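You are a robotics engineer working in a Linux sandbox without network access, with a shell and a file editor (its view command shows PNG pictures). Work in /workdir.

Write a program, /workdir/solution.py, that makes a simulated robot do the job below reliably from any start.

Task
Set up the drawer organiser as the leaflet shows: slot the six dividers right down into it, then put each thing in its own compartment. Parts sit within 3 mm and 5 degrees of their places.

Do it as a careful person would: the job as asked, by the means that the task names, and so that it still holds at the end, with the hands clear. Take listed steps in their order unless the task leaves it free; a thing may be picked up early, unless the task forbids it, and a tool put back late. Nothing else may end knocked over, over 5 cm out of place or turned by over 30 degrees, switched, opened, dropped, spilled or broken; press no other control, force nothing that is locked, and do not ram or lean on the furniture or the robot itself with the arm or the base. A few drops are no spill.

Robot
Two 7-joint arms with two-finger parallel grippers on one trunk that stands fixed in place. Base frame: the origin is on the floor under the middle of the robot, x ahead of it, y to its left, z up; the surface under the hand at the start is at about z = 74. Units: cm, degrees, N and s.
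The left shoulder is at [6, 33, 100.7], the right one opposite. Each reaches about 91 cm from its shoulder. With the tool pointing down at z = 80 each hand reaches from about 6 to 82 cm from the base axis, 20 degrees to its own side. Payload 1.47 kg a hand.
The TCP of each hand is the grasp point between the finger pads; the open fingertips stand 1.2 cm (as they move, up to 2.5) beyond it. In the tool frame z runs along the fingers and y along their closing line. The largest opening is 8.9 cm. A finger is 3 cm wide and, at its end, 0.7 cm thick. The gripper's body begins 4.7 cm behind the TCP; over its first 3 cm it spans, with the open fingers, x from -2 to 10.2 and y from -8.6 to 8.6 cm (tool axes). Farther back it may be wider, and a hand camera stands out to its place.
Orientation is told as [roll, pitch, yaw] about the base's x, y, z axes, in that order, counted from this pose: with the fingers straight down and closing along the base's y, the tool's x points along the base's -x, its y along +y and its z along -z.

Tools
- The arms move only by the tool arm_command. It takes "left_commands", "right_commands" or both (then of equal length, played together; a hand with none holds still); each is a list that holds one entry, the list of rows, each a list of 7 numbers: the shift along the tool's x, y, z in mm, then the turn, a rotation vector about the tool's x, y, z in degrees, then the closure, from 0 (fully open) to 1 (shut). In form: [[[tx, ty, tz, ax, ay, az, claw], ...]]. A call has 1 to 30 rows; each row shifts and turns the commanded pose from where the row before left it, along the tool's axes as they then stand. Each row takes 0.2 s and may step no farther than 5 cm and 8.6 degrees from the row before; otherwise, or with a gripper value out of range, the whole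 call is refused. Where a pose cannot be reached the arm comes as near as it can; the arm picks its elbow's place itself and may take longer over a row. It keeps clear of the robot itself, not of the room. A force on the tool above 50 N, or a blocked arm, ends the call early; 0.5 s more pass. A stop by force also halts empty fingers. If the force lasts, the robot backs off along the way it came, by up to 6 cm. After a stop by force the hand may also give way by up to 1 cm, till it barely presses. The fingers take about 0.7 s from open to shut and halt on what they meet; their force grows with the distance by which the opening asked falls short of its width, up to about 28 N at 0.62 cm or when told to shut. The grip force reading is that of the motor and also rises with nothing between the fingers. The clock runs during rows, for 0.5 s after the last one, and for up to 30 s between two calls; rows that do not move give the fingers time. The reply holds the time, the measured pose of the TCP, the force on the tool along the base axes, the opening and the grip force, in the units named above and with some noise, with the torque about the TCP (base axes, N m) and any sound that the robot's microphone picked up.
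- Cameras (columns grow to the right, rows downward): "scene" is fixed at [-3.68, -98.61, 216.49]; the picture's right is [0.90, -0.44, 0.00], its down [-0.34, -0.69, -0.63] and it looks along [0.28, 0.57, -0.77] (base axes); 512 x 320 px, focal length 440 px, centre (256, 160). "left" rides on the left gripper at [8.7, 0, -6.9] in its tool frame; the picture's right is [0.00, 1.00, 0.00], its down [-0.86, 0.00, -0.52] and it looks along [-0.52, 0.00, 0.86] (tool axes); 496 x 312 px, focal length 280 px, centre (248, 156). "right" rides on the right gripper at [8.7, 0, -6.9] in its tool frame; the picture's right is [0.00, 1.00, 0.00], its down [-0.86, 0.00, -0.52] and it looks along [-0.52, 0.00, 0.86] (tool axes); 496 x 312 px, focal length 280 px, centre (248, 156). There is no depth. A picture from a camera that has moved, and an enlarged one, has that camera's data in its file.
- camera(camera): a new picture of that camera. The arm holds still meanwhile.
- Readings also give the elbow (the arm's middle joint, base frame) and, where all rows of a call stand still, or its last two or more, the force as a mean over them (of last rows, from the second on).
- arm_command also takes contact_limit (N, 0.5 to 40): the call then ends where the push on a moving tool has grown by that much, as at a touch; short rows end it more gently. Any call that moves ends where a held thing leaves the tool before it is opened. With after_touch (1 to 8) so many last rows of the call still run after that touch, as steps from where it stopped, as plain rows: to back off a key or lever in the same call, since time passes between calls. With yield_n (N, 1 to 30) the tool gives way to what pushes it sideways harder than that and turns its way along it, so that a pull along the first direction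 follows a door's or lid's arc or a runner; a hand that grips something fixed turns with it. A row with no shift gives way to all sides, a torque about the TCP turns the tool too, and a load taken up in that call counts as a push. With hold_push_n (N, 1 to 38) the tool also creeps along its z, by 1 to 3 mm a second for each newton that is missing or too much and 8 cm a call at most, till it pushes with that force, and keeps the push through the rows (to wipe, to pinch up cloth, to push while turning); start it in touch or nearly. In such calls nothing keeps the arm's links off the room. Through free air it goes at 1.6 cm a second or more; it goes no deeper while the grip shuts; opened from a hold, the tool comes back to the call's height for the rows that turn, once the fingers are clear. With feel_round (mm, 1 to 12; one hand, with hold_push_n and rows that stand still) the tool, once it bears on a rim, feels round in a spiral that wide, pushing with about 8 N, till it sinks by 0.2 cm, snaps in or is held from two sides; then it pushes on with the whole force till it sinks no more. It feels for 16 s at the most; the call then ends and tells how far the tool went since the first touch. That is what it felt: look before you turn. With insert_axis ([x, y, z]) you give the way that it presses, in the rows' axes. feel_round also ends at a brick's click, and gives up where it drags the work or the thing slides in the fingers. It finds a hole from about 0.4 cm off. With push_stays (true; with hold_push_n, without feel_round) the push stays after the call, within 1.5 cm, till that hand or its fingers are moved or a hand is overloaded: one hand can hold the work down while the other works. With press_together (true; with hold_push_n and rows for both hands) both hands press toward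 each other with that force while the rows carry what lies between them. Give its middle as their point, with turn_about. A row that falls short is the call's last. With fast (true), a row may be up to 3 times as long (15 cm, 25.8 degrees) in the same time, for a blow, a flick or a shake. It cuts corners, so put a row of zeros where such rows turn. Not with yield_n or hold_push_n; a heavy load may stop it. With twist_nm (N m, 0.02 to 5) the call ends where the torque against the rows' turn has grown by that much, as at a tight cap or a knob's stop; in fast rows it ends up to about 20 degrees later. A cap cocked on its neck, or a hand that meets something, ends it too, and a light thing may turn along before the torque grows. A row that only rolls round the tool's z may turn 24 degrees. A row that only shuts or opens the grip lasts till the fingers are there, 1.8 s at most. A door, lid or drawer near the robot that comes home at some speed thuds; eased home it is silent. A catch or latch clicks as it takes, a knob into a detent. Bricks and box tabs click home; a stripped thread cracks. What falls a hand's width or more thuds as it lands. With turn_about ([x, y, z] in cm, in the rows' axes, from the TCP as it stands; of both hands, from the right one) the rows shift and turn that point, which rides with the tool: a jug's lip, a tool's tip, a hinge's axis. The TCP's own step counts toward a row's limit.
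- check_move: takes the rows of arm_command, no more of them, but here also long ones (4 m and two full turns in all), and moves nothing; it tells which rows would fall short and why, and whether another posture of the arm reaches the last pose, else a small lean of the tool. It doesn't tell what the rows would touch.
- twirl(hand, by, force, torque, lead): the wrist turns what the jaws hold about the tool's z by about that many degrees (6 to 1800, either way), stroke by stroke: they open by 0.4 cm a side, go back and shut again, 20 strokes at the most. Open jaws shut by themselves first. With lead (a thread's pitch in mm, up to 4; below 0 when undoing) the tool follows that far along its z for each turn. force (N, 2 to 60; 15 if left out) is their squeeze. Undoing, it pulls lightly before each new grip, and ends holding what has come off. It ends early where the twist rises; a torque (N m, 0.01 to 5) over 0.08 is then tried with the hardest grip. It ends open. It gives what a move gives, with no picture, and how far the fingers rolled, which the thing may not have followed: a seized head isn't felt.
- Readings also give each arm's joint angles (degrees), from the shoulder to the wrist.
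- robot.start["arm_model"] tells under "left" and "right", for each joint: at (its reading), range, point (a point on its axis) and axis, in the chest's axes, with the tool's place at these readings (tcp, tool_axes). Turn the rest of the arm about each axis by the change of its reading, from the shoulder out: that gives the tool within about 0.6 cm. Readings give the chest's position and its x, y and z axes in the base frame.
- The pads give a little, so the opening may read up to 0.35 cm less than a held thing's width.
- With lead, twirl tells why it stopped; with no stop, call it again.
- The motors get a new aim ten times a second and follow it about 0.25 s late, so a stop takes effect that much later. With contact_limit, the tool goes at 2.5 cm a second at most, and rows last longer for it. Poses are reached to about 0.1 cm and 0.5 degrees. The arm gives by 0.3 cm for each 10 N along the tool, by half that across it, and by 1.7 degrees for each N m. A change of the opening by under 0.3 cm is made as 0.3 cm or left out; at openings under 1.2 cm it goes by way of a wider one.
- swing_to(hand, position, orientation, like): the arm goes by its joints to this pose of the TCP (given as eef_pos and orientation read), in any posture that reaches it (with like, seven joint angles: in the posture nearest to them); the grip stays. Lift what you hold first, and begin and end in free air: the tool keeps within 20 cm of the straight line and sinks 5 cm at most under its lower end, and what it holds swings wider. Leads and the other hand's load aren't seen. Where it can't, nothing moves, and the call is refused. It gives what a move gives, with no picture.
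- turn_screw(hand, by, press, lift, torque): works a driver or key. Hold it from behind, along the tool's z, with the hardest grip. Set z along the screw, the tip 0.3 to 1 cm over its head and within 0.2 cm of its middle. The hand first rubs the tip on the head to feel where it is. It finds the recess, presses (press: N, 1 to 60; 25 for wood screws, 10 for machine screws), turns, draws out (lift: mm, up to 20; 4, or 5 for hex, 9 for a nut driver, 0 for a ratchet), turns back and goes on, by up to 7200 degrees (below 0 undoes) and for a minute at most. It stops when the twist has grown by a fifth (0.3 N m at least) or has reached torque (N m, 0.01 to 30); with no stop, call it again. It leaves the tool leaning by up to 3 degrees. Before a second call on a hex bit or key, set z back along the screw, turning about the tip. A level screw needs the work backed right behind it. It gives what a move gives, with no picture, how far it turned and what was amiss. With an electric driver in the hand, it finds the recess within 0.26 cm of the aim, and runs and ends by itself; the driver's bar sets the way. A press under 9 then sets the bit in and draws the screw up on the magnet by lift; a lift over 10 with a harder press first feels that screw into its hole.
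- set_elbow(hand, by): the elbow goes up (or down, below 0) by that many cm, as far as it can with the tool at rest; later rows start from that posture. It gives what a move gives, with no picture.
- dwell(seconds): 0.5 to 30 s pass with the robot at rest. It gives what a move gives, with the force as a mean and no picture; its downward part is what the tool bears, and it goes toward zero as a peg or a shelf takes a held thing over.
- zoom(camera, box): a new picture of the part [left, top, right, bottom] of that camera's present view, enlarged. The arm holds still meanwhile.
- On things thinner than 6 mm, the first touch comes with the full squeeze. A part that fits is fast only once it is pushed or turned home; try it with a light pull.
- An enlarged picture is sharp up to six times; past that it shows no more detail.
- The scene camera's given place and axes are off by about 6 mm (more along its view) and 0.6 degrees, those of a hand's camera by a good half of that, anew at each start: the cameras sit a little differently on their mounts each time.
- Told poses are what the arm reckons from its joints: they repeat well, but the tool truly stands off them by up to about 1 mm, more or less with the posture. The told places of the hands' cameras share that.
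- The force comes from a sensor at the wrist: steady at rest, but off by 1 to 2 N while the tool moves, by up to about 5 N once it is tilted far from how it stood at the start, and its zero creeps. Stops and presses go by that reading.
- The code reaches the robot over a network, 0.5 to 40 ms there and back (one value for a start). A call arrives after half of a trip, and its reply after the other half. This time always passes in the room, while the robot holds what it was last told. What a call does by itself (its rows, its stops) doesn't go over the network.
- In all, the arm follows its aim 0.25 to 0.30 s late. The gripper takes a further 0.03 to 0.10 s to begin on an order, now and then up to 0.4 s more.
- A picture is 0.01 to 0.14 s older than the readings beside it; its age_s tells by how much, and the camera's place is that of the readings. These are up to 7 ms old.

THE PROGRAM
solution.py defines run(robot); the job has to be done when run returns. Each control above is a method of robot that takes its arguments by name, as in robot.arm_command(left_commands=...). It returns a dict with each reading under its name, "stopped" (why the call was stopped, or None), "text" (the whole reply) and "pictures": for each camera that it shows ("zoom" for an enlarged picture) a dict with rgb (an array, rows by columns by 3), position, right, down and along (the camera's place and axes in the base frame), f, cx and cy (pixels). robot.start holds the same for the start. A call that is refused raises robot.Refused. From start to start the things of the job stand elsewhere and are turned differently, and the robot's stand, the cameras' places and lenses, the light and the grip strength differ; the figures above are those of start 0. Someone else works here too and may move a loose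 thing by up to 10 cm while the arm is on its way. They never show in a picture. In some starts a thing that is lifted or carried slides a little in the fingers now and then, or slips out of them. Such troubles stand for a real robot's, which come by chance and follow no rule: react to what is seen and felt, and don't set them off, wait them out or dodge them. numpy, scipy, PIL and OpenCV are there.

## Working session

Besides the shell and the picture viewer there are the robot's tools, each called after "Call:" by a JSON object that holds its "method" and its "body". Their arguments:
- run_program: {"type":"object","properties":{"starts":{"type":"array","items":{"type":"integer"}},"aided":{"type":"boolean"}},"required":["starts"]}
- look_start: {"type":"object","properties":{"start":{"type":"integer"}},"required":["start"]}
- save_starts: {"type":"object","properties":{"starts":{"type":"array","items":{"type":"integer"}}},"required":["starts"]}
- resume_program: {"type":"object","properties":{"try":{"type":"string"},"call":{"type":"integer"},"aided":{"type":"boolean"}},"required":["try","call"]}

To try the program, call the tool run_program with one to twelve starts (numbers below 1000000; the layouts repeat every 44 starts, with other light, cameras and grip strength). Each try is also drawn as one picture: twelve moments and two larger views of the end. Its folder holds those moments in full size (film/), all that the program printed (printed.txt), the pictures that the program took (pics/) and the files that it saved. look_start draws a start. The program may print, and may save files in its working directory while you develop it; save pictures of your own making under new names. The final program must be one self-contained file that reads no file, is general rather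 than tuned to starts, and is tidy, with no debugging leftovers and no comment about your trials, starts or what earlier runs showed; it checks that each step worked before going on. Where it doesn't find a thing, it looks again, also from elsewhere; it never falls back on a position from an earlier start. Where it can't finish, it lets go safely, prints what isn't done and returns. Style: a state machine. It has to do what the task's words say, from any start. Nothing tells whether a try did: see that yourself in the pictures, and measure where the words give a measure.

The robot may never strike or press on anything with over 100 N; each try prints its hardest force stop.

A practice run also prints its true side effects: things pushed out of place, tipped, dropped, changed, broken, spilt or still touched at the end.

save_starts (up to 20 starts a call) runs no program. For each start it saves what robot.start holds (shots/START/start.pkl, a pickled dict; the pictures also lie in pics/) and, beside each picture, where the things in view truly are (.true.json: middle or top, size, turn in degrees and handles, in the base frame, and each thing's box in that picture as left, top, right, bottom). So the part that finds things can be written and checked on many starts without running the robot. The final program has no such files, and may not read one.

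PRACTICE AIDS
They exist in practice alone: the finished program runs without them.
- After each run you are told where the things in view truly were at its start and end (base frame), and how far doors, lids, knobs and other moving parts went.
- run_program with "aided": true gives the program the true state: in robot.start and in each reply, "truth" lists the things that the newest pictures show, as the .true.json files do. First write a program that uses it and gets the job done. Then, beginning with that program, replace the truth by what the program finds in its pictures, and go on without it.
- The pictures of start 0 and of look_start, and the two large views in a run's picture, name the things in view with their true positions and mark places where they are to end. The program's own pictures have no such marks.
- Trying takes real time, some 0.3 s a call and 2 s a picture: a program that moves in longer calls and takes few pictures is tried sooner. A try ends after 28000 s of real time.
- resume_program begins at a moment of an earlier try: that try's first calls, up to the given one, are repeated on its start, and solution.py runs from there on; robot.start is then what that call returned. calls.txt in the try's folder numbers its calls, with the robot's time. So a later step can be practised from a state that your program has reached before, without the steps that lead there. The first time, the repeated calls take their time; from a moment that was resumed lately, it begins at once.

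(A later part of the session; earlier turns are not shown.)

Call:
{"method": "run_program", "body": {"starts": [3,8,14,15,16,17,18,19,44,45,46,48], "aided": true}}

```text
start 3: the program ran to its end; ended at 1132 s after 616 calls; force stops 0; side effects: none; picture: runs/013_start3/film.png
truly, at the start (base frame, cm): drawer organiser middle [52.8, 7.8, 75.8], turned -87.0 degrees; long divider middle [59.5, 43.5, 76.0], turned 0.0 degrees; long divider middle [59.5, 40.3, 76.0], turned 0.0 degrees; cross divider middle [59.5, 37.1, 76.0], turned 0.0 degrees; cross divider middle [59.5, 33.9, 76.0], turned 0.0 degrees; cross divider middle [59.5, 30.7, 76.0], turned 0.0 degrees; short divider middle [59.5, 27.5, 76.0], turned 0.0 degrees; memo cube middle [58.7, -26.0, 76.5], turned -81.0 degrees; staple box middle [73.0, -6.7, 76.1], turned -87.0 degrees; paper clip tub middle [49.3, -35.2, 76.4], turned -90.0 degrees; hole punch middle [67.8, -16.2, 76.6], turned 0.0 degrees; address stamp middle [59.0, -35.2, 77.3], turned -70.0 degrees; correction fluid bottle middle [73.0, 0.3, 77.7], turned -90.0 degrees; battery carton middle [49.0, -26.0, 77.0], turned -102.0 degrees; paste pot middle [75.8, 14.9, 77.0], turned -146.0 degrees; block rubber middle [68.8, -34.8, 75.4], turned -115.0 degrees
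truly, at the end (base frame, cm): drawer organiser middle [52.8, 7.7, 75.8], turned -87.0 degrees; long divider middle [50.2, 7.6, 75.9], turned -87.0 degrees; long divider middle [55.4, 7.8, 75.9], turned -87.0 degrees; cross divider middle [52.7, 10.9, 75.9], turned 3.0 degrees; cross divider middle [53.0, 4.5, 75.9], turned 3.0 degrees; cross divider middle [52.5, 15.7, 75.9], turned 3.0 degrees; short divider middle [56.3, -0.2, 75.9], turned 3.0 degrees; memo cube middle [46.3, 18.7, 76.6], turned 3.0 degrees; staple box middle [46.5, 13.1, 76.2], turned -88.0 degrees; paper clip tub middle [46.8, 7.6, 76.5], turned -87.0 degrees; hole punch middle [47.2, -1.4, 76.7], turned 92.0 degrees; address stamp middle [52.3, 18.9, 77.4], turned -88.0 degrees; correction fluid bottle middle [52.6, 13.3, 77.8], turned -88.0 degrees; battery carton middle [52.8, 7.7, 77.1], turned -87.0 degrees; paste pot middle [53.2, 2.0, 77.1], turned -160.0 degrees; block rubber middle [53.4, -3.5, 75.5], turned -87.0 degrees
Place: there is no room to set the block rubber down
All parts are in their places.

start 8: the program ran to its end; ended at 1207 s after 644 calls; force stops 0; side effects: none; picture: runs/013_start8/film.png
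truly, at the start (base frame, cm): drawer organiser middle [54.9, 13.4, 75.8], turned -91.0 degrees; long divider middle [59.5, 48.5, 76.0], turned 0.0 degrees; long divider middle [59.5, 45.3, 76.0], turned 0.0 degrees; cross divider middle [59.5, 42.1, 76.0], turned 0.0 degrees; cross divider middle [59.5, 38.9, 76.0], turned 0.0 degrees; cross divider middle [59.5, 35.7, 76.0], turned 0.0 degrees; short divider middle [59.5, 32.5, 76.0], turned 0.0 degrees; memo cube middle [54.5, -20.6, 76.5], turned 154.0 degrees; staple box middle [73.0, -1.7, 76.1], turned -87.0 degrees; paper clip tub middle [46.5, -30.7, 76.4], turned -90.0 degrees; hole punch middle [65.0, -11.7, 76.6], turned 0.0 degrees; address stamp middle [56.2, -30.7, 77.3], turned -70.0 degrees; correction fluid bottle middle [73.0, 5.3, 77.7], turned -90.0 degrees; battery carton middle [46.2, -21.5, 77.0], turned -102.0 degrees; paste pot middle [73.0, 19.3, 77.0], turned -90.0 degrees; block rubber middle [66.0, -30.3, 75.4], turned -115.0 degrees
truly, at the end (base frame, cm): drawer organiser middle [55.0, 13.4, 75.8], turned -92.0 degrees; long divider middle [52.4, 13.4, 75.9], turned -92.0 degrees; long divider middle [57.6, 13.3, 75.9], turned -92.0 degrees; cross divider middle [54.9, 10.1, 75.9], turned -2.0 degrees; cross divider middle [55.3, 21.3, 75.9], turned -1.0 degrees; cross divider middle [55.1, 16.6, 75.9], turned -2.0 degrees; short divider middle [57.9, 5.2, 75.9], turned -2.0 degrees; memo cube middle [49.4, 24.7, 76.6], turned 179.0 degrees; staple box middle [49.3, 19.1, 76.2], turned -92.0 degrees; paper clip tub middle [49.2, 13.5, 76.5], turned -47.0 degrees; hole punch middle [48.8, 4.7, 76.7], turned 88.0 degrees; address stamp middle [55.4, 24.5, 77.4], turned -91.0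 degrees; correction fluid bottle middle [55.3, 19.0, 77.8], turned -93.0 degrees; battery carton middle [55.0, 13.3, 77.1], turned -92.0 degrees; paste pot middle [54.9, 7.7, 77.1], turned -92.0 degrees; block rubber middle [54.7, 2.1, 75.5], turned -92.0 degrees
Pick: the twine spool is not where it was
All parts are in their places.

start 14: the program ran to its end; ended at 1038 s after 576 calls; force stops 0; side effects: none; picture: runs/013_start14/film.png
truly, at the start (base frame, cm): drawer organiser middle [44.2, 7.6, 75.8], turned -91.0 degrees; long divider middle [46.6, 44.1, 76.0], turned 2.0 degrees; long divider middle [46.7, 40.9, 76.0], turned 2.0 degrees; cross divider middle [46.9, 37.7, 76.0], turned 2.0 degrees; cross divider middle [47.0, 34.5, 76.0], turned 2.0 degrees; cross divider middle [47.1, 31.3, 76.0], turned 2.0 degrees; short divider middle [47.3, 28.1, 76.0], turned 2.0 degrees; memo cube middle [48.7, -26.0, 76.5], turned -81.0 degrees; staple box middle [63.0, -6.7, 76.1], turned -87.0 degrees; paper clip tub middle [39.3, -35.2, 76.4], turned -90.0 degrees; hole punch middle [57.8, -16.2, 76.6], turned 0.0 degrees; address stamp middle [48.7, -33.8, 77.3], turned 114.0 degrees; correction fluid bottle middle [64.1, 1.4, 77.7], turned 51.0 degrees; battery carton middle [39.5, -23.6, 77.0], turned 24.0 degrees; paste pot middle [63.0, 14.3, 77.0], turned -90.0 degrees; block rubber middle [58.3, -31.9, 75.4], turned 168.0 degrees
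truly, at the end (base frame, cm): drawer organiser middle [44.2, 7.6, 75.8], turned -91.0 degrees; long divider middle [41.7, 7.6, 75.9], turned -91.0 degrees; long divider middle [46.8, 7.5, 75.9], turned -91.0 degrees; cross divider middle [44.3, 15.5, 75.9], turned 0.0 degrees; cross divider middle [44.3, 10.7, 75.9], turned -1.0 degrees; cross divider middle [44.2, 4.4, 75.9], turned -1.0 degrees; short divider middle [47.2, -0.5, 75.9], turned -1.0 degrees; memo cube middle [38.4, 18.9, 76.6], turned -91.0 degrees; staple box middle [38.3, 13.2, 76.2], turned -91.0 degrees; paper clip tub middle [38.2, 7.5, 76.5], turned -31.0 degrees; hole punch middle [38.1, -1.1, 76.7], turned 89.0 degrees; address stamp middle [44.3, 18.9, 77.4], turned 89.0 degrees; correction fluid bottle middle [44.3, 13.2, 77.8], turned 50.0 degrees; battery carton middle [44.2, 7.5, 77.1], turned 90.0 degrees; paste pot middle [44.3, 1.9, 77.1], turned -91.0 degrees; block rubber middle [44.2, -3.6, 75.5], turned -91.0 degrees
All parts are in their places.

start 15: the program ran to its end; ended at 1069 s after 586 calls; force stops 0; side effects: none; picture: runs/013_start15/film.png
truly, at the start (base frame, cm): drawer organiser middle [51.6, 6.0, 75.8], turned -90.0 degrees; long divider middle [59.5, 44.1, 76.0], turned -2.0 degrees; long divider middle [59.4, 40.9, 76.0], turned -2.0 degrees; cross divider middle [59.3, 37.7, 76.0], turned -2.0 degrees; cross divider middle [59.2, 34.5, 76.0], turned -2.0 degrees; cross divider middle [59.1, 31.3, 76.0], turned -2.0 degrees; short divider middle [59.0, 28.1, 76.0], turned -2.0 degrees; memo cube middle [59.9, -27.2, 76.5], turned -102.0 degrees; staple box middle [73.0, -6.7, 76.1], turned -87.0 degrees; paper clip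 tub middle [47.9, -32.4, 76.4], turned -132.0 degrees; hole punch middle [67.8, -16.2, 76.6], turned 0.0 degrees; address stamp middle [60.1, -35.9, 77.3], turned -22.0 degrees; correction fluid bottle middle [73.0, 0.3, 77.7], turned -90.0 degrees; battery carton middle [49.2, -23.8, 77.0], turned -135.0 degrees; paste pot middle [75.2, 15.0, 77.0], turned -75.0 degrees; block rubber middle [68.8, -34.8, 75.4], turned -115.0 degrees
truly, at the end (base frame, cm): drawer organiser middle [51.6, 5.9, 75.8], turned -90.0 degrees; long divider middle [54.2, 5.8, 75.9], turned -90.0 degrees; long divider middle [49.0, 5.9, 75.9], turned -90.0 degrees; cross divider middle [51.6, 2.7, 75.9], turned -1.0 degrees; cross divider middle [51.7, 9.0, 75.9], turned 0.0 degrees; cross divider middle [51.7, 13.9, 75.9], turned 0.0 degrees; short divider middle [54.7, -2.2, 75.9], turned 0.0 degrees; memo cube middle [45.7, 17.1, 76.6], turned -90.0 degrees; staple box middle [45.7, 11.5, 76.2], turned -91.0 degrees; paper clip tub middle [45.4, 5.9, 76.5], turned -87.0 degrees; hole punch middle [45.4, -2.9, 76.7], turned 90.0 degrees; address stamp middle [51.7, 17.1, 77.4], turned 90.0 degrees; correction fluid bottle middle [51.6, 11.4, 77.8], turned -90.0 degrees; battery carton middle [51.7, 5.8, 77.1], turned -90.0 degrees; paste pot middle [51.6, 0.2, 77.1], turned -75.0 degrees; block rubber middle [51.5, -5.3, 75.5], turned -90.0 degrees
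Pick: the paste pot is not where it was
All parts are in their places.

start 16: the program ran to its end; ended at 1110 s after 618 calls; force stops 0; side effects: none; picture: runs/013_start16/film.png
truly, at the start (base frame, cm): drawer organiser middle [44.6, 7.8, 75.8], turned -91.0 degrees; long divider middle [49.2, 44.4, 76.0], turned 1.0 degrees; long divider middle [49.3, 41.2, 76.0], turned 1.0 degrees; cross divider middle [49.4, 38.0, 76.0], turned 1.0 degrees; cross divider middle [49.5, 34.8, 76.0], turned 1.0 degrees; cross divider middle [49.5, 31.6, 76.0], turned 1.0 degrees; short divider middle [49.6, 28.4, 76.0], turned 1.0 degrees; memo cube middle [50.8, -24.8, 76.5], turned 57.0 degrees; staple box middle [63.0, -6.7, 76.1], turned -87.0 degrees; paper clip tub middle [40.8, -37.7, 76.4], turned -128.0 degrees; hole punch middle [57.8, -16.2, 76.6], turned 0.0 degrees; address stamp middle [48.8, -32.9, 77.3], turned 14.0 degrees; correction fluid bottle middle [63.0, 0.3, 77.7], turned -90.0 degrees; battery carton middle [39.0, -26.0, 77.0], turned -102.0 degrees; paste pot middle [61.0, 15.6, 77.0], turned -164.0 degrees; block rubber middle [56.9, -34.9, 75.4], turned 54.0 degrees
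truly, at the end (base frame, cm): drawer organiser middle [44.5, 7.7, 75.8], turned -90.0 degrees; long divider middle [41.9, 7.7, 75.9], turned -90.0 degrees; long divider middle [47.1, 7.6, 75.9], turned -90.0 degrees; cross divider middle [44.6, 15.6, 75.9], turned 0.0 degrees; cross divider middle [44.6, 10.9, 75.9], turned 0.0 degrees; cross divider middle [44.5, 4.5, 75.9], turned 0.0 degrees; short divider middle [47.5, -0.4, 75.9], turned 0.0 degrees; memo cube middle [38.6, 18.9, 76.6], turned 90.0 degrees; staple box middle [38.6, 13.3, 76.2], turned -90.0 degrees; paper clip tub middle [38.6, 7.5, 76.5], turned -68.0 degrees; hole punch middle [38.4, -1.1, 76.7], turned 89.0 degrees; address stamp middle [44.6, 18.9, 77.4], turned 89.0 degrees; correction fluid bottle middle [44.5, 13.3, 77.8], turned -91.0 degrees; battery carton middle [44.5, 7.6, 77.1], turned -90.0 degrees; paste pot middle [44.5, 2.1, 77.1], turned -165.0 degrees; block rubber middle [44.5, -3.5, 75.5], turned 90.0 degrees
Pick: the long divider is not where it was
All parts are in their places.

start 17: the program ran to its end; ended at 1080 s after 596 calls; force stops 0; side effects: none; picture: runs/013_start17/film.png
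truly, at the start (base frame, cm): drawer organiser middle [38.7, 5.6, 75.8], turned -88.0 degrees; long divider middle [43.3, 44.1, 76.0], turned 2.0 degrees; long divider middle [43.4, 40.9, 76.0], turned 2.0 degrees; cross divider middle [43.5, 37.7, 76.0], turned 2.0 degrees; cross divider middle [43.6, 34.5, 76.0], turned 2.0 degrees; cross divider middle [43.7, 31.3, 76.0], turned 2.0 degrees; short divider middle [43.9, 28.1, 76.0], turned 2.0 degrees; memo cube middle [47.0, -25.8, 76.5], turned -168.0 degrees; staple box middle [58.0, -6.7, 76.1], turned -87.0 degrees; paper clip tub middle [34.3, -35.2, 76.4], turned -90.0 degrees; hole punch middle [52.8, -16.2, 76.6], turned 0.0 degrees; address stamp middle [42.8, -36.2, 77.3], turned -106.0 degrees; correction fluid bottle middle [58.0, 0.3, 77.7], turned -90.0 degrees; battery carton middle [34.0, -26.0, 77.0], turned -102.0 degrees; paste pot middle [58.0, 14.3, 77.0], turned -90.0 degrees; block rubber middle [51.7, -33.8, 75.4], turned 110.0 degrees
truly, at the end (base frame, cm): drawer organiser middle [38.8, 5.4, 75.8], turned -89.0 degrees; long divider middle [41.4, 5.5, 75.9], turned -89.0 degrees; long divider middle [36.2, 5.4, 75.9], turned -89.0 degrees; cross divider middle [38.6, 13.4, 75.9], turned 1.0 degrees; cross divider middle [38.8, 2.2, 75.9], turned 1.0 degrees; cross divider middle [38.7, 8.6, 75.9], turned 1.0 degrees; short divider middle [42.0, -2.5, 75.9], turned 1.0 degrees; memo cube middle [32.6, 16.5, 76.6], turned -179.0 degrees; staple box middle [32.7, 10.9, 76.2], turned -90.0 degrees; paper clip tub middle [32.6, 5.3, 76.5], turned -29.0 degrees; hole punch middle [32.8, -3.5, 76.7], turned 91.0 degrees; address stamp middle [38.6, 16.6, 77.4], turned -86.0 degrees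; correction fluid bottle middle [38.6, 11.0, 77.8], turned -89.0 degrees; battery carton middle [38.8, 5.4, 77.1], turned -89.0 degrees; paste pot middle [38.9, -0.2, 77.1], turned -105.0 degrees; block rubber middle [38.9, -5.8, 75.5], turned 90.0 degrees
Pick: the long divider is not where it was
All parts are in their places.

start 18: the program ran to its end; ended at 1133 s after 629 calls; force stops 0; side effects: none; picture: runs/013_start18/film.png
truly, at the start (base frame, cm): drawer organiser middle [49.9, 5.8, 75.8], turned -93.0 degrees; long divider middle [54.5, 43.5, 76.0], turned 0.0 degrees; long divider middle [54.5, 40.3, 76.0], turned 0.0 degrees; cross divider middle [54.5, 37.1, 76.0], turned 0.0 degrees; cross divider middle [54.5, 33.9, 76.0], turned 0.0 degrees; cross divider middle [54.5, 30.7, 76.0], turned 0.0 degrees; short divider middle [54.5, 27.5, 76.0], turned 0.0 degrees; memo cube middle [51.3, -26.7, 76.5], turned 120.0 degrees; staple box middle [68.0, -6.7, 76.1], turned -87.0 degrees; paper clip tub middle [44.3, -35.2, 76.4], turned -90.0 degrees; hole punch middle [62.8, -16.2, 76.6], turned 0.0 degrees; address stamp middle [54.0, -35.2, 77.3], turned -70.0 degrees; correction fluid bottle middle [68.0, 0.3, 77.7], turned -90.0 degrees; battery carton middle [44.0, -26.0, 77.0], turned -102.0 degrees; paste pot middle [68.0, 14.3, 77.0], turned -90.0 degrees; block rubber middle [60.4, -36.1, 75.4], turned -101.0 degrees
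truly, at the end (base frame, cm): drawer organiser middle [49.9, 5.6, 75.8], turned -93.0 degrees; long divider middle [52.5, 5.4, 75.9], turned -93.0 degrees; long divider middle [47.3, 5.7, 75.9], turned -93.0 degrees; cross divider middle [50.4, 13.6, 75.9], turned -3.0 degrees; cross divider middle [49.7, 2.4, 75.9], turned -3.0 degrees; cross divider middle [50.1, 8.8, 75.9], turned -3.0 degrees; short divider middle [52.5, -2.6, 75.9], turned -3.0 degrees; memo cube middle [44.4, 17.2, 76.6], turned 87.0 degrees; staple box middle [44.1, 11.3, 76.2], turned -93.0 degrees; paper clip tub middle [43.9, 5.8, 76.5], turned -33.0 degrees; hole punch middle [43.3, -2.9, 76.7], turned 87.0 degrees; address stamp middle [50.5, 16.8, 77.4], turned -93.0 degrees; correction fluid bottle middle [50.1, 11.3, 77.8], turned -94.0 degrees; battery carton middle [49.8, 5.6, 77.1], turned -93.0 degrees; paste pot middle [49.5, -0.2, 77.1], turned -95.0 degrees; block rubber middle [49.3, -5.6, 75.5], turned -90.0 degrees
Place: the right hand was stopped: stopped in row 8 (right hand): the held thing left the tool; the commanded pose is now the measured one
Place: the right hand was stopped: stopped in row 12 (right hand): the held thing left the tool; the commanded pose is now the measured one
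All parts are in their places.

start 19: the program ran to its end; ended at 1052 s after 576 calls; force stops 0; side effects: none; picture: runs/013_start19/film.png
truly, at the start (base frame, cm): drawer organiser middle [40.0, 14.0, 75.8], turned -92.0 degrees; long divider middle [44.5, 48.5, 76.0], turned 0.0 degrees; long divider middle [44.5, 45.3, 76.0], turned 0.0 degrees; cross divider middle [44.5, 42.1, 76.0], turned 0.0 degrees; cross divider middle [44.5, 38.9, 76.0], turned 0.0 degrees; cross divider middle [44.5, 35.7, 76.0], turned 0.0 degrees; short divider middle [44.5, 32.5, 76.0], turned 0.0 degrees; memo cube middle [41.1, -18.5, 76.5], turned 7.0 degrees; staple box middle [58.0, -1.7, 76.1], turned -87.0 degrees; hole punch middle [52.8, -11.2, 76.6], turned 0.0 degrees; address stamp middle [41.5, -30.6, 77.3], turned 8.0 degrees; correction fluid bottle middle [58.0, 5.3, 77.7], turned -90.0 degrees; battery carton middle [34.0, -21.0, 77.0], turned -102.0 degrees; paste pot middle [58.0, 19.3, 77.0], turned -90.0 degrees; block rubber middle [47.6, -29.5, 75.4], turned -85.0 degrees; washi tape roll middle [52.4, -21.4, 75.9], turned -117.0 degrees
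truly, at the end (base frame, cm): drawer organiser middle [40.0, 13.9, 75.8], turned -92.0 degrees; long divider middle [42.6, 13.8, 75.9], turned -92.0 degrees; long divider middle [37.5, 14.0, 75.9], turned -92.0 degrees; cross divider middle [40.3, 21.9, 75.9], turned -2.0 degrees; cross divider middle [40.1, 17.1, 75.9], turned -2.0 degrees; cross divider middle [40.0, 10.7, 75.9], turned -2.0 degrees; short divider middle [42.8, 5.8, 75.9], turned -2.0 degrees; memo cube middle [34.5, 25.3, 76.6], turned -3.0 degrees; staple box middle [34.3, 19.7, 76.2], turned -93.0 degrees; paper clip tub middle [34.2, 14.2, 76.5], turned -100.0 degrees; hole punch middle [33.7, 5.2, 76.7], turned 89.0 degrees; address stamp middle [40.5, 25.2, 77.4], turned 87.0 degrees; correction fluid bottle middle [40.3, 19.5, 77.8], turned -92.0 degrees; battery carton middle [40.1, 13.9, 77.1], turned -92.0 degrees; paste pot middle [39.9, 8.3, 77.1], turned -92.0 degrees; block rubber middle [39.6, 2.7, 75.5], turned -92.0 degrees
All parts are in their places.

start 44: the program ran to its end; ended at 1083 s after 591 calls; force stops 0; side effects: none; picture: runs/013_start44/film.png
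truly, at the start (base frame, cm): drawer organiser middle [45.9, 5.0, 75.8], turned -90.0 degrees; long divider middle [49.5, 43.5, 76.0], turned 0.0 degrees; long divider middle [49.5, 40.3, 76.0], turned 0.0 degrees; cross divider middle [49.5, 37.1, 76.0], turned 0.0 degrees; cross divider middle [49.5, 33.9, 76.0], turned 0.0 degrees; cross divider middle [49.5, 30.7, 76.0], turned 0.0 degrees; short divider middle [49.5, 27.5, 76.0], turned 0.0 degrees; memo cube middle [45.2, -27.1, 76.5], turned 46.0 degrees; staple box middle [63.0, -6.7, 76.1], turned -87.0 degrees; paper clip tub middle [36.0, -37.2, 76.4], turned -12.0 degrees; hole punch middle [55.8, -17.7, 76.6], turned 2.0 degrees; address stamp middle [47.7, -37.0, 77.3], turned -68.0 degrees; correction fluid bottle middle [62.4, -1.1, 77.7], turned -57.0 degrees; battery carton middle [37.3, -28.2, 77.0], turned -100.0 degrees; paste pot middle [65.5, 13.6, 77.0], turned -74.0 degrees; block rubber middle [57.4, -36.3, 75.4], turned -113.0 degrees
truly, at the end (base frame, cm): drawer organiser middle [45.9, 4.9, 75.8], turned -90.0 degrees; long divider middle [43.3, 5.0, 75.9], turned -90.0 degrees; long divider middle [48.5, 4.9, 75.9], turned -90.0 degrees; cross divider middle [45.9, 1.7, 75.9], turned 0.0 degrees; cross divider middle [45.9, 8.1, 75.9], turned 0.0 degrees; cross divider middle [45.9, 13.0, 75.9], turned 0.0 degrees; short divider middle [48.9, -3.1, 75.9], turned 0.0 degrees; staple box middle [39.9, 10.6, 76.2], turned -90.0 degrees; hole punch middle [39.7, -3.9, 76.7], turned 90.0 degrees; address stamp middle [45.9, 16.1, 77.4], turned -90.0 degrees; correction fluid bottle middle [45.9, 10.6, 77.8], turned -57.0 degrees; battery carton middle [45.9, 5.0, 77.1], turned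 -90.0 degrees; paste pot middle [45.9, -0.7, 77.1], turned -74.0 degrees; block rubber middle [46.0, -6.2, 75.5], turned -89.0 degrees; washi tape roll middle [51.9, 16.1, 76.0], turned -89.0 degrees; drawing pin box middle [52.0, 10.6, 76.2], turned -90.0 degrees
Pick: the washi tape roll is not where it was
All parts are in their places.

start 45: the program ran to its end; ended at 1112 s after 615 calls; force stops 0; side effects: none; picture: runs/013_start45/film.png
truly, at the start (base frame, cm): drawer organiser middle [47.7, 16.5, 75.8], turned -91.0 degrees; long divider middle [54.5, 53.5, 76.0], turned 0.0 degrees; long divider middle [54.5, 50.3, 76.0], turned 0.0 degrees; cross divider middle [54.5, 47.1, 76.0], turned 0.0 degrees; cross divider middle [54.5, 43.9, 76.0], turned 0.0 degrees; cross divider middle [54.5, 40.7, 76.0], turned 0.0 degrees; short divider middle [54.5, 37.5, 76.0], turned 0.0 degrees; memo cube middle [53.7, -16.0, 76.5], turned -81.0 degrees; staple box middle [68.0, 3.3, 76.1], turned -87.0 degrees; paper clip tub middle [44.3, -25.2, 76.4], turned -90.0 degrees; hole punch middle [62.8, -6.2, 76.6], turned 0.0 degrees; address stamp middle [54.0, -25.2, 77.3], turned -70.0 degrees; correction fluid bottle middle [68.0, 10.3, 77.7], turned -90.0 degrees; battery carton middle [42.7, -14.3, 77.0], turned 169.0 degrees; paste pot middle [68.0, 24.3, 77.0], turned -90.0 degrees; block rubber middle [63.8, -24.8, 75.4], turned -115.0 degrees
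truly, at the end (base frame, cm): drawer organiser middle [47.7, 16.4, 75.8], turned -91.0 degrees; long divider middle [45.1, 16.4, 75.9], turned -91.0 degrees; long divider middle [50.3, 16.3, 75.9], turned -91.0 degrees; cross divider middle [47.8, 19.6, 75.9], turned -1.0 degrees; cross divider middle [47.9, 24.4, 75.9], turned -1.0 degrees; cross divider middle [47.7, 13.2, 75.9], turned -1.0 degrees; short divider middle [50.6, 8.3, 75.9], turned -1.0 degrees; memo cube middle [42.0, 27.7, 76.6], turned -91.0 degrees; staple box middle [41.9, 22.0, 76.2], turned -91.0 degrees; paper clip tub middle [41.7, 16.5, 76.5], turned -46.0 degrees; hole punch middle [41.4, 7.7, 76.7], turned 89.0 degrees; address stamp middle [48.0, 27.6, 77.4], turned -91.0 degrees; correction fluid bottle middle [47.8, 22.0, 77.8], turned -91.0 degrees; battery carton middle [47.8, 16.3, 77.1], turned -92.0 degrees; paste pot middle [47.6, 10.8, 77.1], turned -92.0 degrees; block rubber middle [47.5, 5.2, 75.5], turned -91.0 degrees
Pick: the long divider is not where it was
All parts are in their places.

start 46: the program ran to its end; ended at 1697 s after 888 calls; force stops 0; side effects: none; picture: runs/013_start46/film.png
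truly, at the start (base frame, cm): drawer organiser middle [52.0, 4.4, 75.8], turned -90.0 degrees; long divider middle [59.5, 38.5, 76.0], turned 0.0 degrees; long divider middle [59.5, 35.3, 76.0], turned 0.0 degrees; cross divider middle [59.5, 32.1, 76.0], turned 0.0 degrees; cross divider middle [59.5, 28.9, 76.0], turned 0.0 degrees; cross divider middle [59.5, 25.7, 76.0], turned 0.0 degrees; short divider middle [59.5, 22.5, 76.0], turned 0.0 degrees; memo cube middle [58.7, -31.0, 76.5], turned -81.0 degrees; staple box middle [73.0, -11.7, 76.1], turned -87.0 degrees; paper clip tub middle [49.3, -40.2, 76.4], turned -90.0 degrees; hole punch middle [67.8, -21.2, 76.6], turned 0.0 degrees; address stamp middle [59.0, -40.2, 77.3], turned -70.0 degrees; correction fluid bottle middle [73.0, -4.7, 77.7], turned -90.0 degrees; battery carton middle [49.0, -31.0, 77.0], turned -102.0 degrees; paste pot middle [73.0, 9.3, 77.0], turned -90.0 degrees; block rubber middle [66.1, -41.1, 75.4], turned -56.0 degrees
truly, at the end (base frame, cm): drawer organiser middle [52.0, 4.4, 75.8], turned -90.0 degrees; long divider middle [49.4, 4.3, 75.9], turned -90.0 degrees; long divider middle [54.6, 4.4, 75.9], turned -90.0 degrees; cross divider middle [52.0, 12.3, 75.9], turned 0.0 degrees; cross divider middle [52.0, 1.1, 75.9], turned 0.0 degrees; cross divider middle [52.0, 7.5, 75.9], turned 0.0 degrees; short divider middle [55.2, -3.7, 75.9], turned 0.0 degrees; memo cube middle [45.9, 15.5, 76.6], turned -90.0 degrees; staple box middle [46.0, 9.9, 76.2], turned -89.0 degrees; paper clip tub middle [49.3, -40.2, 76.4], turned -90.0 degrees; hole punch middle [46.1, -4.6, 76.7], turned 90.0 degrees; address stamp middle [52.0, 15.5, 77.4], turned -91.0 degrees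; correction fluid bottle middle [52.0, 10.0, 77.8], turned -89.0 degrees; battery carton middle [52.0, 4.3, 77.1], turned -90.0 degrees; paste pot middle [52.1, -1.3, 77.1], turned -91.0 degrees; block rubber middle [66.0, -41.0, 75.4], turned -55.0 degrees
Slot: the left hand was stopped: stopped in row 7 (left hand): the held thing left the tool; the commanded pose is now the measured one
Place: there is no room to set the block rubber down
Place: there is no room to set the block rubber down
Place: there is no room to set the block rubber down
Pick: the paper clip tub is not where it was
Pick: the paper clip tub is not where it was
Pick: the paper clip tub is not where it was
Place: there is no room to set the block rubber down
Place: there is no room to set the block rubber down
Place: there is no room to set the block rubber down
Pick: the paper clip tub is not where it was
Pick: the paper clip tub is not where it was
Pick: the paper clip tub is not where it was
Not done: block rubber, paper clip tub

start 48: the program ran to its end; ended at 1111 s after 593 calls; force stops 0; side effects: none; picture: runs/013_start48/film.png
truly, at the start (base frame, cm): drawer organiser middle [48.9, 18.0, 75.8], turned -91.0 degrees; long divider middle [54.8, 53.7, 76.0], turned 0.0 degrees; long divider middle [54.8, 50.5, 76.0], turned 0.0 degrees; cross divider middle [54.8, 47.3, 76.0], turned 0.0 degrees; cross divider middle [54.9, 44.1, 76.0], turned 0.0 degrees; cross divider middle [54.9, 40.9, 76.0], turned 0.0 degrees; short divider middle [54.9, 37.7, 76.0], turned 0.0 degrees; memo cube middle [57.0, -16.9, 76.5], turned -82.0 degrees; staple box middle [68.0, 3.3, 76.1], turned -87.0 degrees; paper clip tub middle [44.3, -25.2, 76.4], turned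 -90.0 degrees; hole punch middle [62.8, -6.2, 76.6], turned 0.0 degrees; address stamp middle [56.3, -26.8, 77.3], turned -159.0 degrees; correction fluid bottle middle [69.6, 9.2, 77.7], turned -162.0 degrees; battery carton middle [44.0, -16.0, 77.0], turned -102.0 degrees; paste pot middle [68.0, 24.3, 77.0], turned -90.0 degrees; block rubber middle [63.8, -24.8, 75.4], turned -115.0 degrees
truly, at the end (base frame, cm): drawer organiser middle [48.9, 18.0, 75.8], turned -92.0 degrees; long divider middle [46.3, 18.1, 75.9], turned -92.0 degrees; long divider middle [51.5, 17.9, 75.9], turned -91.0 degrees; cross divider middle [49.1, 26.0, 75.9], turned -2.0 degrees; cross divider middle [49.0, 21.2, 75.9], turned -1.0 degrees; cross divider middle [48.9, 14.9, 75.9], turned -2.0 degrees; short divider middle [51.8, 9.9, 75.9], turned -2.0 degrees; memo cube middle [43.3, 29.4, 76.6], turned -91.0 degrees; staple box middle [43.2, 23.7, 76.2], turned -90.0 degrees; paper clip tub middle [42.9, 18.2, 76.5], turned -46.0 degrees; hole punch middle [42.6, 9.4, 76.7], turned 89.0 degrees; address stamp middle [49.3, 29.3, 77.4], turned -92.0 degrees; correction fluid bottle middle [49.1, 23.7, 77.8], turned -164.0 degrees; battery carton middle [48.9, 18.0, 77.1], turned -92.0 degrees; paste pot middle [48.9, 12.4, 77.1], turned -92.0 degrees; block rubber middle [48.6, 6.8, 75.5], turned -92.0 degrees
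All parts are in their places.
```

```bash
cd /workdir && python score.py 013; grep -h "above" runs/013_start*/log.txt | grep " low " | sed -E 's/.*above (.*) low .* s([0-9.]+) n([0-9]+)\) (.*)/\1|\2|\3|\4/' | python -c "
import sys,re,collections,numpy as np
D=collections.defaultdict(list)
for l in sys.stdin:
    k,s,n,r=l.split('|'); v=[float(x) for x in re.findall(r'-?\d+\.\d+',r)]
    D[k].append((float(s),int(n),np.hypot(*v[:2]),np.hypot(*v[3:5]) if len(v)>4 else np.nan))
for k,v in D.items():
    v=np.array(v); print(k,len(v),'support',np.sort(v[:,0])[:4],'med',np.median(v[:,0]),'n',v[:,1].min(),'shift',np.round(np.sort(v[:,2])[-3:],2),'trueerr',np.round(np.nanmedian(v[:,3]),2))
" 2>/dev/null; grep -n -B3 "TROUBLE" runs/013_start{16,17,45,15,44,8}/log.txt | cut -c1-220
```

```text
013_start3 wall 1058 mean 29.3 max 458.7 nudges 1 blocked 0 troubles 1 ['washi tape roll 458.7mm 0deg z-0.1 t0', 'paste pot 1.8mm 0deg z-0.0 t0']
013_start8 wall 1157 mean 1.1 max 2.1 nudges 0 blocked 0 troubles 1 ['paper clip tub 2.1mm 0deg z0.0 t0']
013_start14 wall 955 mean 0.9 max 1.9 nudges 0 blocked 0 troubles 0 ['paste pot 1.9mm 0deg z-0.0 t0']
013_start15 wall 1025 mean 0.8 max 2.1 nudges 0 blocked 0 troubles 1 ['paper clip tub 2.1mm 0deg z0.0 t0']
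013_start16 wall 1079 mean 0.7 max 2.6 nudges 1 blocked 2 troubles 1 ['paper clip tub 2.6mm 0deg z0.0 t0']
013_start17 wall 1010 mean 10.4 max 167.6 nudges 0 blocked 1 troubles 1 ['drawing pin box 167.6mm 3deg z-0.1 t0', 'address stamp 0.0mm 3deg z0.0 t0', 'paper clip tub 2.0mm 0deg z0.0 t0']
013_start18 wall 1027 mean 1.0 max 2.4 nudges 0 blocked 0 troubles 2 ['block rubber 0.2mm 3deg z0.0 t0', 'paste pot 2.3mm 0deg z-0.0 t0', 'staple box 2.4mm 0deg z0.0 t0']
013_start19 wall 998 mean 0.9 max 2.2 nudges 1 blocked 1 troubles 0 ['washi tape roll 2.2mm 0deg z0.0 t0', 'paper clip tub 2.1mm 0deg z0.0 t0']
013_start44 wall 1016 mean 0.7 max 2.0 nudges 0 blocked 0 troubles 1 ['hole punch 2.0mm 0deg z0.0 t0']
013_start45 wall 1069 mean 10.6 max 170.3 nudges 1 blocked 2 troubles 1 ['drawing pin box 170.3mm 5deg z-0.1 t0']
013_start46 wall 1427 mean 81.4 max 474.1 nudges 0 blocked 0 troubles 13 ['washi tape roll 474.1mm 0deg z-0.1 t0', 'block rubber 369.2mm 35deg z-0.1 t0', 'paper clip tub 446.7mm 0deg z-0.1 t0']
013_start48 wall 1080 mean 0.7 max 1.8 nudges 1 blocked 0 troubles 0 ['paste pot 1.8mm 0deg z-0.0 t0']
long divider 27 support [0.18 0.19 0.22 0.34] med 0.59 n 331.0 shift [0.05 0.06 0.06] trueerr 0.09
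cross divider 37 support [0.64 0.64 0.65 0.66] med 0.68 n 229.0 shift [0.06 0.07 0.08] trueerr 0.09
short divider 12 support [0.44 0.48 0.48 0.49] med 0.53 n 281.0 shift [0.04 0.04 0.05] trueerr 0.05
stamp tin 13 support [0.52 0.52 0.54 0.58] med 0.63 n 213.0 shift [0.09 0.11 0.13] trueerr nan
washi tape roll 15 support [0.14 0.67 0.76 0.77] med 0.81 n 245.0 shift [0.04 0.04 1.46] trueerr 0.03
drawing pin box 12 support [0.8  0.81 0.82 0.83] med 0.865 n 458.0 shift [0.04 0.04 0.06] trueerr 0.08
twine spool 12 support [0.66 0.68 0.7  0.71] med 0.74 n 275.0 shift [0.03 0.04 0.05] trueerr nan
rubber band tub 12 support [0.42 0.5  0.5  0.54] med 0.58 n 234.0 shift [0.04 0.05 0.05] trueerr nan
block rubber 18 support [0.85 0.88 0.9  0.9 ] med 0.965 n 103.0 shift [0.04 0.04 0.08] trueerr 0.07
paste pot 12 support [0.49 0.51 0.53 0.55] med 0.59 n 177.0 shift [0.04 0.05 0.09] trueerr 0.07
battery carton 12 support [0.75 0.77 0.8  0.81] med 0.875 n 244.0 shift [0.02 0.03 0.06] trueerr 0.05
address stamp 14 support [0.58 0.62 0.63 0.68] med 0.78 n 213.0 shift [0.04 0.05 0.05] trueerr 0.06
correction fluid bottle 12 support [0.68 0.69 0.73 0.73] med 0.75 n 94.0 shift [0.04 0.04 0.05] trueerr 0.06
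staple box 14 support [0.62 0.77 0.78 0.82] med 0.855 n 458.0 shift [0.03 0.04 0.05] trueerr 0.06
paper clip tub 17 support [0.35 0.36 0.36 0.36] med 0.48 n 242.0 shift [0.06 0.08 0.1 ] trueerr 0.06
memo cube 12 support [0.96 0.97 0.97 0.97] med 0.98 n 282.0 shift [0.03 0.03 0.05] trueerr 0.06
hole punch 12 support [0.56 0.61 0.64 0.64] med 0.67 n 203.0 shift [0.03 0.04 0.06] trueerr 0.05
runs/013_start16/log.txt-38-c39 f17 left at [49.35 41.04 86.02 181.70 -0.10 -0.10] err [0.02 -0.06 0.02 0.31 -0.10 -0.10] [-26 3 15 132 -1 44 -7] elbow [12 34 129]
runs/013_start16/log.txt-39-c40 f18 above long divider high fit(<49.45 41.17 74.60|0.0 0.0 1.46> s0.62 n325) [0.12 0.07 0.00] TRUE-[-0.15 0.03 0.00] yaw -0 tilt 0
runs/013_start16/log.txt-40-c42 f19 above long divider low fit(<49.48 41.17 74.60|0.0 0.0 1.41> s0.19 n337) [0.02 0.01 0.00] TRUE-[-0.18 0.03 0.00] yaw -0 tilt 0
runs/013_start16/log.txt:41:c42 f19 TROUBLE the long divider is not where it was
--
runs/013_start17/log.txt-38-c39 f17 left at [43.52 41.04 86.01 181.70 0.00 0.00] err [0.09 0.04 0.01 -0.00 0.00 0.00] [-53 -9 41 143 8 43 -17] elbow [8 30 130]
runs/013_start17/log.txt-39-c40 f18 above long divider high fit(<43.43 41.01 74.60|0.0 0.0 1.82> s0.71 n339) [-0.00 0.01 0.00] TRUE-[-0.03 -0.11 0.00] yaw 0 tilt 0
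runs/013_start17/log.txt-40-c42 f19 above long divider low fit(<43.44 41.03 74.60|0.0 0.0 1.81> s0.22 n343) [0.01 0.03 0.00] TRUE-[-0.04 -0.13 0.00] yaw 0 tilt 0
runs/013_start17/log.txt:41:c42 f19 TROUBLE the long divider is not where it was
--
runs/013_start45/log.txt-68-c73 f28 left at [54.45 53.63 85.96 179.90 -0.10 0.30] err [-0.05 0.06 -0.04 -0.03 -0.10 0.30] [-32 18 10 112 -3 50 -20] elbow [18 39 126]
runs/013_start45/log.txt-69-c74 f29 above long divider high fit(<54.42 53.55 74.60|0.0 0.0 0.06> s0.73 n329) [-0.08 -0.02 0.00] TRUE-[0.08 -0.05 0.00] yaw -0 tilt 0
runs/013_start45/log.txt-70-c76 f30 above long divider low fit(<54.48 53.57 74.60|0.0 0.0 0.04> s0.18 n338) [0.06 0.02 0.00] TRUE-[0.02 -0.07 0.00] yaw -0 tilt 0
runs/013_start45/log.txt:71:c76 f30 TROUBLE the long divider is not where it was
--
runs/013_start15/log.txt-369-c371 f141 left swung [0.04 -0.07 0.00 -0.10 -0.10 0.00] [14 47 0 51 0 75 0]
runs/013_start15/log.txt-370-c372 f141 left at [74.96 15.20 86.03 164.90 5.90 0.00] err [0.01 0.07 0.03 -0.10 -0.10 0.00] [14 52 0 58 0 63 0] elbow [31 26 114]
runs/013_start15/log.txt-371-c373 f142 above paste pot high fit(<75.49 15.37 74.40|0.0 0.0 0.00> s0.29 n152) [0.30 0.31 0.00] TRUE-[-3.39 -0.27 0.00] yaw 0 tilt 0
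runs/013_start15/log.txt:372:c373 f142 TROUBLE the paste pot is not where it was
--
runs/013_start44/log.txt-255-c263 f101 right at [57.04 -26.95 85.97 -165.00 0.00 0.10] err [-0.04 0.05 -0.03 0.00 0.00 0.10] [7 15 0 115 0 48 -8] elbow [18 -31 127]
runs/013_start44/log.txt-256-c264 f102 above washi tape roll high fit(<57.06 -27.02 74.40|0.0 0.0 0.00> s0.89 n216) [-0.01 -0.02 0.00] 
runs/013_start44/log.txt-257-c266 f103 above washi tape roll low fit(<56.04 -28.06 74.40|0.0 0.0 0.00> s0.14 n258) [-1.02 -1.04 0.00] 
runs/013_start44/log.txt:258:c266 f103 TROUBLE the washi tape roll is not where it was
--
runs/013_start8/log.txt-322-c336 f125 right swung [-0.00 0.06 0.03 0.20 -0.10 0.20] [21 -1 5 121 0 60 -3]
runs/013_start8/log.txt-323-c337 f125 right at [46.46 -12.35 85.98 -150.30 0.20 -0.10] err [-0.03 -0.02 -0.02 -0.30 0.20 -0.10] [21 5 6 129 0 44 -2] elbow [13 -29 129]
runs/013_start8/log.txt-324-c338 f126 above twine spool high fit(<46.37 -11.94 74.40|0.0 0.0 0.00> s0.06 n241) [-0.12 0.38 0.00] 
runs/013_start8/log.txt:325:c338 f126 TROUBLE the twine spool is not where it was
```

```bash
cd /workdir && grep -n -B12 -m2 "TROUBLE" runs/013_start46/log.txt | cut -c1-230; grep -n -B6 -m1 "TROUBLE the paper" runs/013_start46/log.txt | cut -c1-230;  grep -n "search paper" runs/013_start46/log.txt | cut -c1-200; cat rp.py
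```

```text
93-c97 f38 == DECIDE cross divider 185.80 wall 169
94-c97 f38 plan left  0.13 0.40 1.80 2.20 [59.38 28.89 78.05 180.13 0.00 0.00] [51.90 12.44 77.95 180.38 0.00 0.00]
95-c97 f38 == PICK cross divider 185.80 wall 169
96-c98 f38 right at [48.45 -15.53 95.79 -280.20 -23.80 0.20] err [0.01 -0.02 0.01 -0.20 0.06 0.20] [0 -7 12 130 30 51 95] elbow [7 -31 130]
97-c101 f38 left swung [-0.00 -0.10 0.01 0.07 0.00 0.20] [3 13 1 103 0 63 4]
98-c102 f38 left at [59.39 29.03 85.97 180.20 0.00 -0.30] err [0.01 0.14 -0.03 0.07 0.00 -0.30] [3 19 1 110 0 50 5] elbow [20 32 126]
99-c103 f39 above cross divider high fit(<59.40 28.92 74.60|0.0 0.0 0.15> s0.71 n246) [0.02 0.03 0.00] TRUE-[0.10 -0.02 0.00] yaw -0 tilt 0
100-c105 f40 above cross divider low fit(<59.40 28.92 74.60|0.0 0.0 0.13> s0.71 n245) [-0.00 0.00 0.00] TRUE-[0.10 -0.02 0.00] yaw -0 tilt 0
101-c106 f40    settled 0 [0.04 -0.01 -0.00 0.43 -0.40 0.10]
102-c107 f40 gripped 0.40 0.40 25.70 [-0.20 0.20 0.00]
103-c108 f40 == SLOT cross divider 206.60 wall 187
104-c109 f40 left STOPPED stopped in row 7 (left hand): the held thing left the tool; the commanded pose is now the measured one [58.89 27.81 85.57 179.70 0.50 -0.10] F [-0.10 0.20 0.10] M [-0.03 0.00 -0.01] w 0.00
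105:c109 f40 TROUBLE the left hand was stopped: stopped in row 7 (left hand): the held thing left the tool; the commanded pose is now the measured one
--
390-c389 f148 plan right  2.50 3.60 1.10 5.40 [66.06 -41.01 77.72 -235.88 0.00 0.00] [52.09 -6.83 77.82 -269.52 0.00 0.00]
391-c389 f148 == PICK block rubber 716.50 wall 677
392-c392 f148 right swung [0.00 -0.07 0.06 -0.12 0.20 -0.10] [-6 27 -2 82 0 69 47]
393-c393 f148 right at [66.01 -40.93 85.91 -235.90 -0.20 -0.10] err [-0.05 0.08 -0.09 -0.02 -0.20 -0.10] [-6 32 -1 90 1 57 47] elbow [25 -35 122]
394-c394 f149 above block rubber high fit(<66.05 -40.99 74.40|0.0 0.0 123.97> s0.97 n86) [-0.01 0.02 0.00] TRUE-[0.05 -0.11 0.00] yaw 0 tilt 0
395-c396 f150 above block rubber low fit(<66.05 -40.99 74.40|0.0 0.0 123.92> s0.93 n112) [0.01 0.00 0.00] TRUE-[0.05 -0.11 0.00] yaw 0 tilt 0
396-c397 f150    settled 0 [-0.01 0.00 0.00 -0.18 0.20 0.10]
397-c398 f150 gripped 3.48 3.60 22.70 [0.00 0.00 1.10]
398-c399 f150 == PLACE block rubber 736.00 wall 692
399-c400 f150 right at [52.13 -6.74 85.30 -269.40 0.40 -0.20] err [0.04 0.09 -0.12 0.12 0.40 -0.20] [26 19 3 111 -1 48 120] elbow [18 -26 126]
400-c401 f151    track <-0.02 -0.00 0.00|0.0 0.0 -0.07> 0.81 178
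401-c401 f152    slide 0.09 0.81 TRUE-[0.06 -0.14 0.05] yaw 0 tilt 1 release inf
402:c401 f152 TROUBLE there is no room to set the block rubber down
607-c600 f222 plan right  0.59 5.20 1.20 7.00 [49.32 -40.14 79.42 -180.00 0.00 0.00] [45.97 4.34 79.52 -119.58 0.00 0.00]
608-c600 f222 == PICK paper clip tub 1136.00 wall 1054
609-c603 f222 right swung [-0.05 -0.03 -0.00 -0.00 0.20 -0.10] [-6 -4 -3 125 0 59 -9]
610-c604 f222 right at [49.30 -40.14 85.99 -180.00 0.00 0.00] err [-0.02 -0.00 -0.01 0.00 0.00 0.00] [-6 3 -3 132 0 44 -9] elbow [12 -33 129]
611-c605 f223 above paper clip tub high fit(<49.23 -40.13 74.40|0.0 0.0 0.00> s0.61 n211) [-0.09 0.02 0.00] TRUE-[0.07 -0.07 0.00] yaw 0 tilt 0
612-c607 f224 above paper clip tub low fit(<49.32 -40.13 74.40|0.0 0.0 0.00> s0.36 n262) [0.10 -0.01 0.00] TRUE-[-0.02 -0.07 0.00] yaw 0 tilt 0
613:c607 f224 TROUBLE the paper clip tub is not where it was
243:c251 f90 search paper clip tub 0.68 fit(<49.29 -40.16 74.40|0.0 0.0 0.00> s0.71 n338) TRUE-[0.01 -0.04 0.00] yaw 0 tilt 0 
422:c428 f156 search paper clip tub 0.68 fit(<49.30 -40.14 74.40|0.0 0.0 0.00> s0.72 n336) TRUE-[-0.00 -0.06 0.00] yaw 0 tilt 0 [moved 0.02]
464:c468 f171 search paper clip tub 0.68 fit(<49.32 -40.14 74.40|0.0 0.0 0.00> s0.73 n336) TRUE-[-0.02 -0.06 0.00] yaw 0 tilt 0 [moved 0.01]
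630:c628 f227 search paper clip tub 0.67 fit(<49.30 -40.15 74.40|0.0 0.0 0.00> s0.72 n337) TRUE-[0.00 -0.05 0.00] yaw 0 tilt 0 
656:c654 f234 search paper clip tub 0.67 fit(<49.30 -40.17 74.40|0.0 0.0 0.00> s0.72 n334) TRUE-[-0.00 -0.03 0.00] yaw 0 tilt 0 
750:c753 f261 search paper clip tub 0.68 fit(<49.31 -40.14 74.40|0.0 0.0 0.00> s0.72 n335) TRUE-[-0.01 -0.06 0.00] yaw 0 tilt 0 
782:c792 f268 search paper clip tub 0.68 fit(<49.32 -40.16 74.40|0.0 0.0 0.00> s0.71 n337) TRUE-[-0.02 -0.04 0.00] yaw 0 tilt 0 [moved 0.02]
830:c840 f278 search paper clip tub 0.67 fit(<49.31 -40.18 74.40|0.0 0.0 0.00> s0.71 n337) TRUE-[-0.01 -0.02 0.00] yaw 0 tilt 0 
854:c866 f283 search paper clip tub 0.68 fit(<49.31 -40.13 74.40|0.0 0.0 0.00> s0.71 n336) TRUE-[-0.01 -0.07 0.00] yaw 0 tilt 0 
from lib import *
class Run:
    def __init__(s,name):
        s.R=pickle.load(open(glob.glob(f'/workdir/runs/{name}/rec.pkl')[0],'rb')); s.cache={}
    def bodies(s,bs): return [(eval(n,vars(S)),f) for n,f in bs]
    def view(s,ref):
        no,cam,cov=ref; d=s.R['views'][no]
        pic=dict(rgb=cv2.imdecode(d['png'],1),f=d['f'],cx=d['centre'][0]+.5,cy=d['centre'][1]+.5,right=cam[:3,0],down=cam[:3,1],along=cam[:3,2])
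        v=View(pic,d['tool'][:3,3],d['opening'],np.zeros(6)); v.tool=d['tool']; v.camera=cam; v.eye=cam[:3,3]; v.covers=s.bodies(cov); v.truth=d['truth']; v.call=d['call']
        return v
    def get(s,i):
        t,vs,k,frame,spans,others,pivot,res,sup=s.R['fits'][i]
        return dict(type=t,views=[s.view(v) for v in vs],kind=getattr(S,k),frame=frame,spans=spans,others=s.bodies(others),pivot=pivot,res=res,support=sup)
    def redo(s,i,**kw):
        g={**s.get(i),**kw}
        if g['type']=='fit': return fit(g['views'],g['kind'],g['frame'],g['spans'],g['others'],g['pivot'])
        return search(g['views'],g['kind'],g['frame'],*g['spans'],g['others'])
    def show(s,i,scale=1.5,k=0,gamma=.8,res=None,extra=()):
        g=s.get(i); v=g['views'][k]
        im=draw(v,[(g['kind'].solids,g['res'] if res is None else res)],scale,others=v.covers+g['others'],gamma=gamma)
        for j in extra:
            h=s.get(j); im=draw(v,[(h['kind'].solids,h['res'])],scale,col=(255,0,255),im=im,others=v.covers+h['others'])
        cv2.putText(im,f"f{i} {g['kind'].name} {g['support']:.2f}",(3,14),0,.5,(255,255,0)); return im
def tr(v,kind,frame):
    S.TRUTH[:]=v.truth; return truth(kind,frame)
if __name__=='__main__':
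    ims=[]; sc=1.5
    for a in sys.argv[1:]:
        if a.startswith('x'): sc=float(a[1:])
        elif '_' in a: r=Run(a)
        else:
            p=[int(b) for b in a.split('+')]; ims.append(r.show(p[0],sc,extra=p[1:]))
    tile(ims,int(3.05/sc))
```

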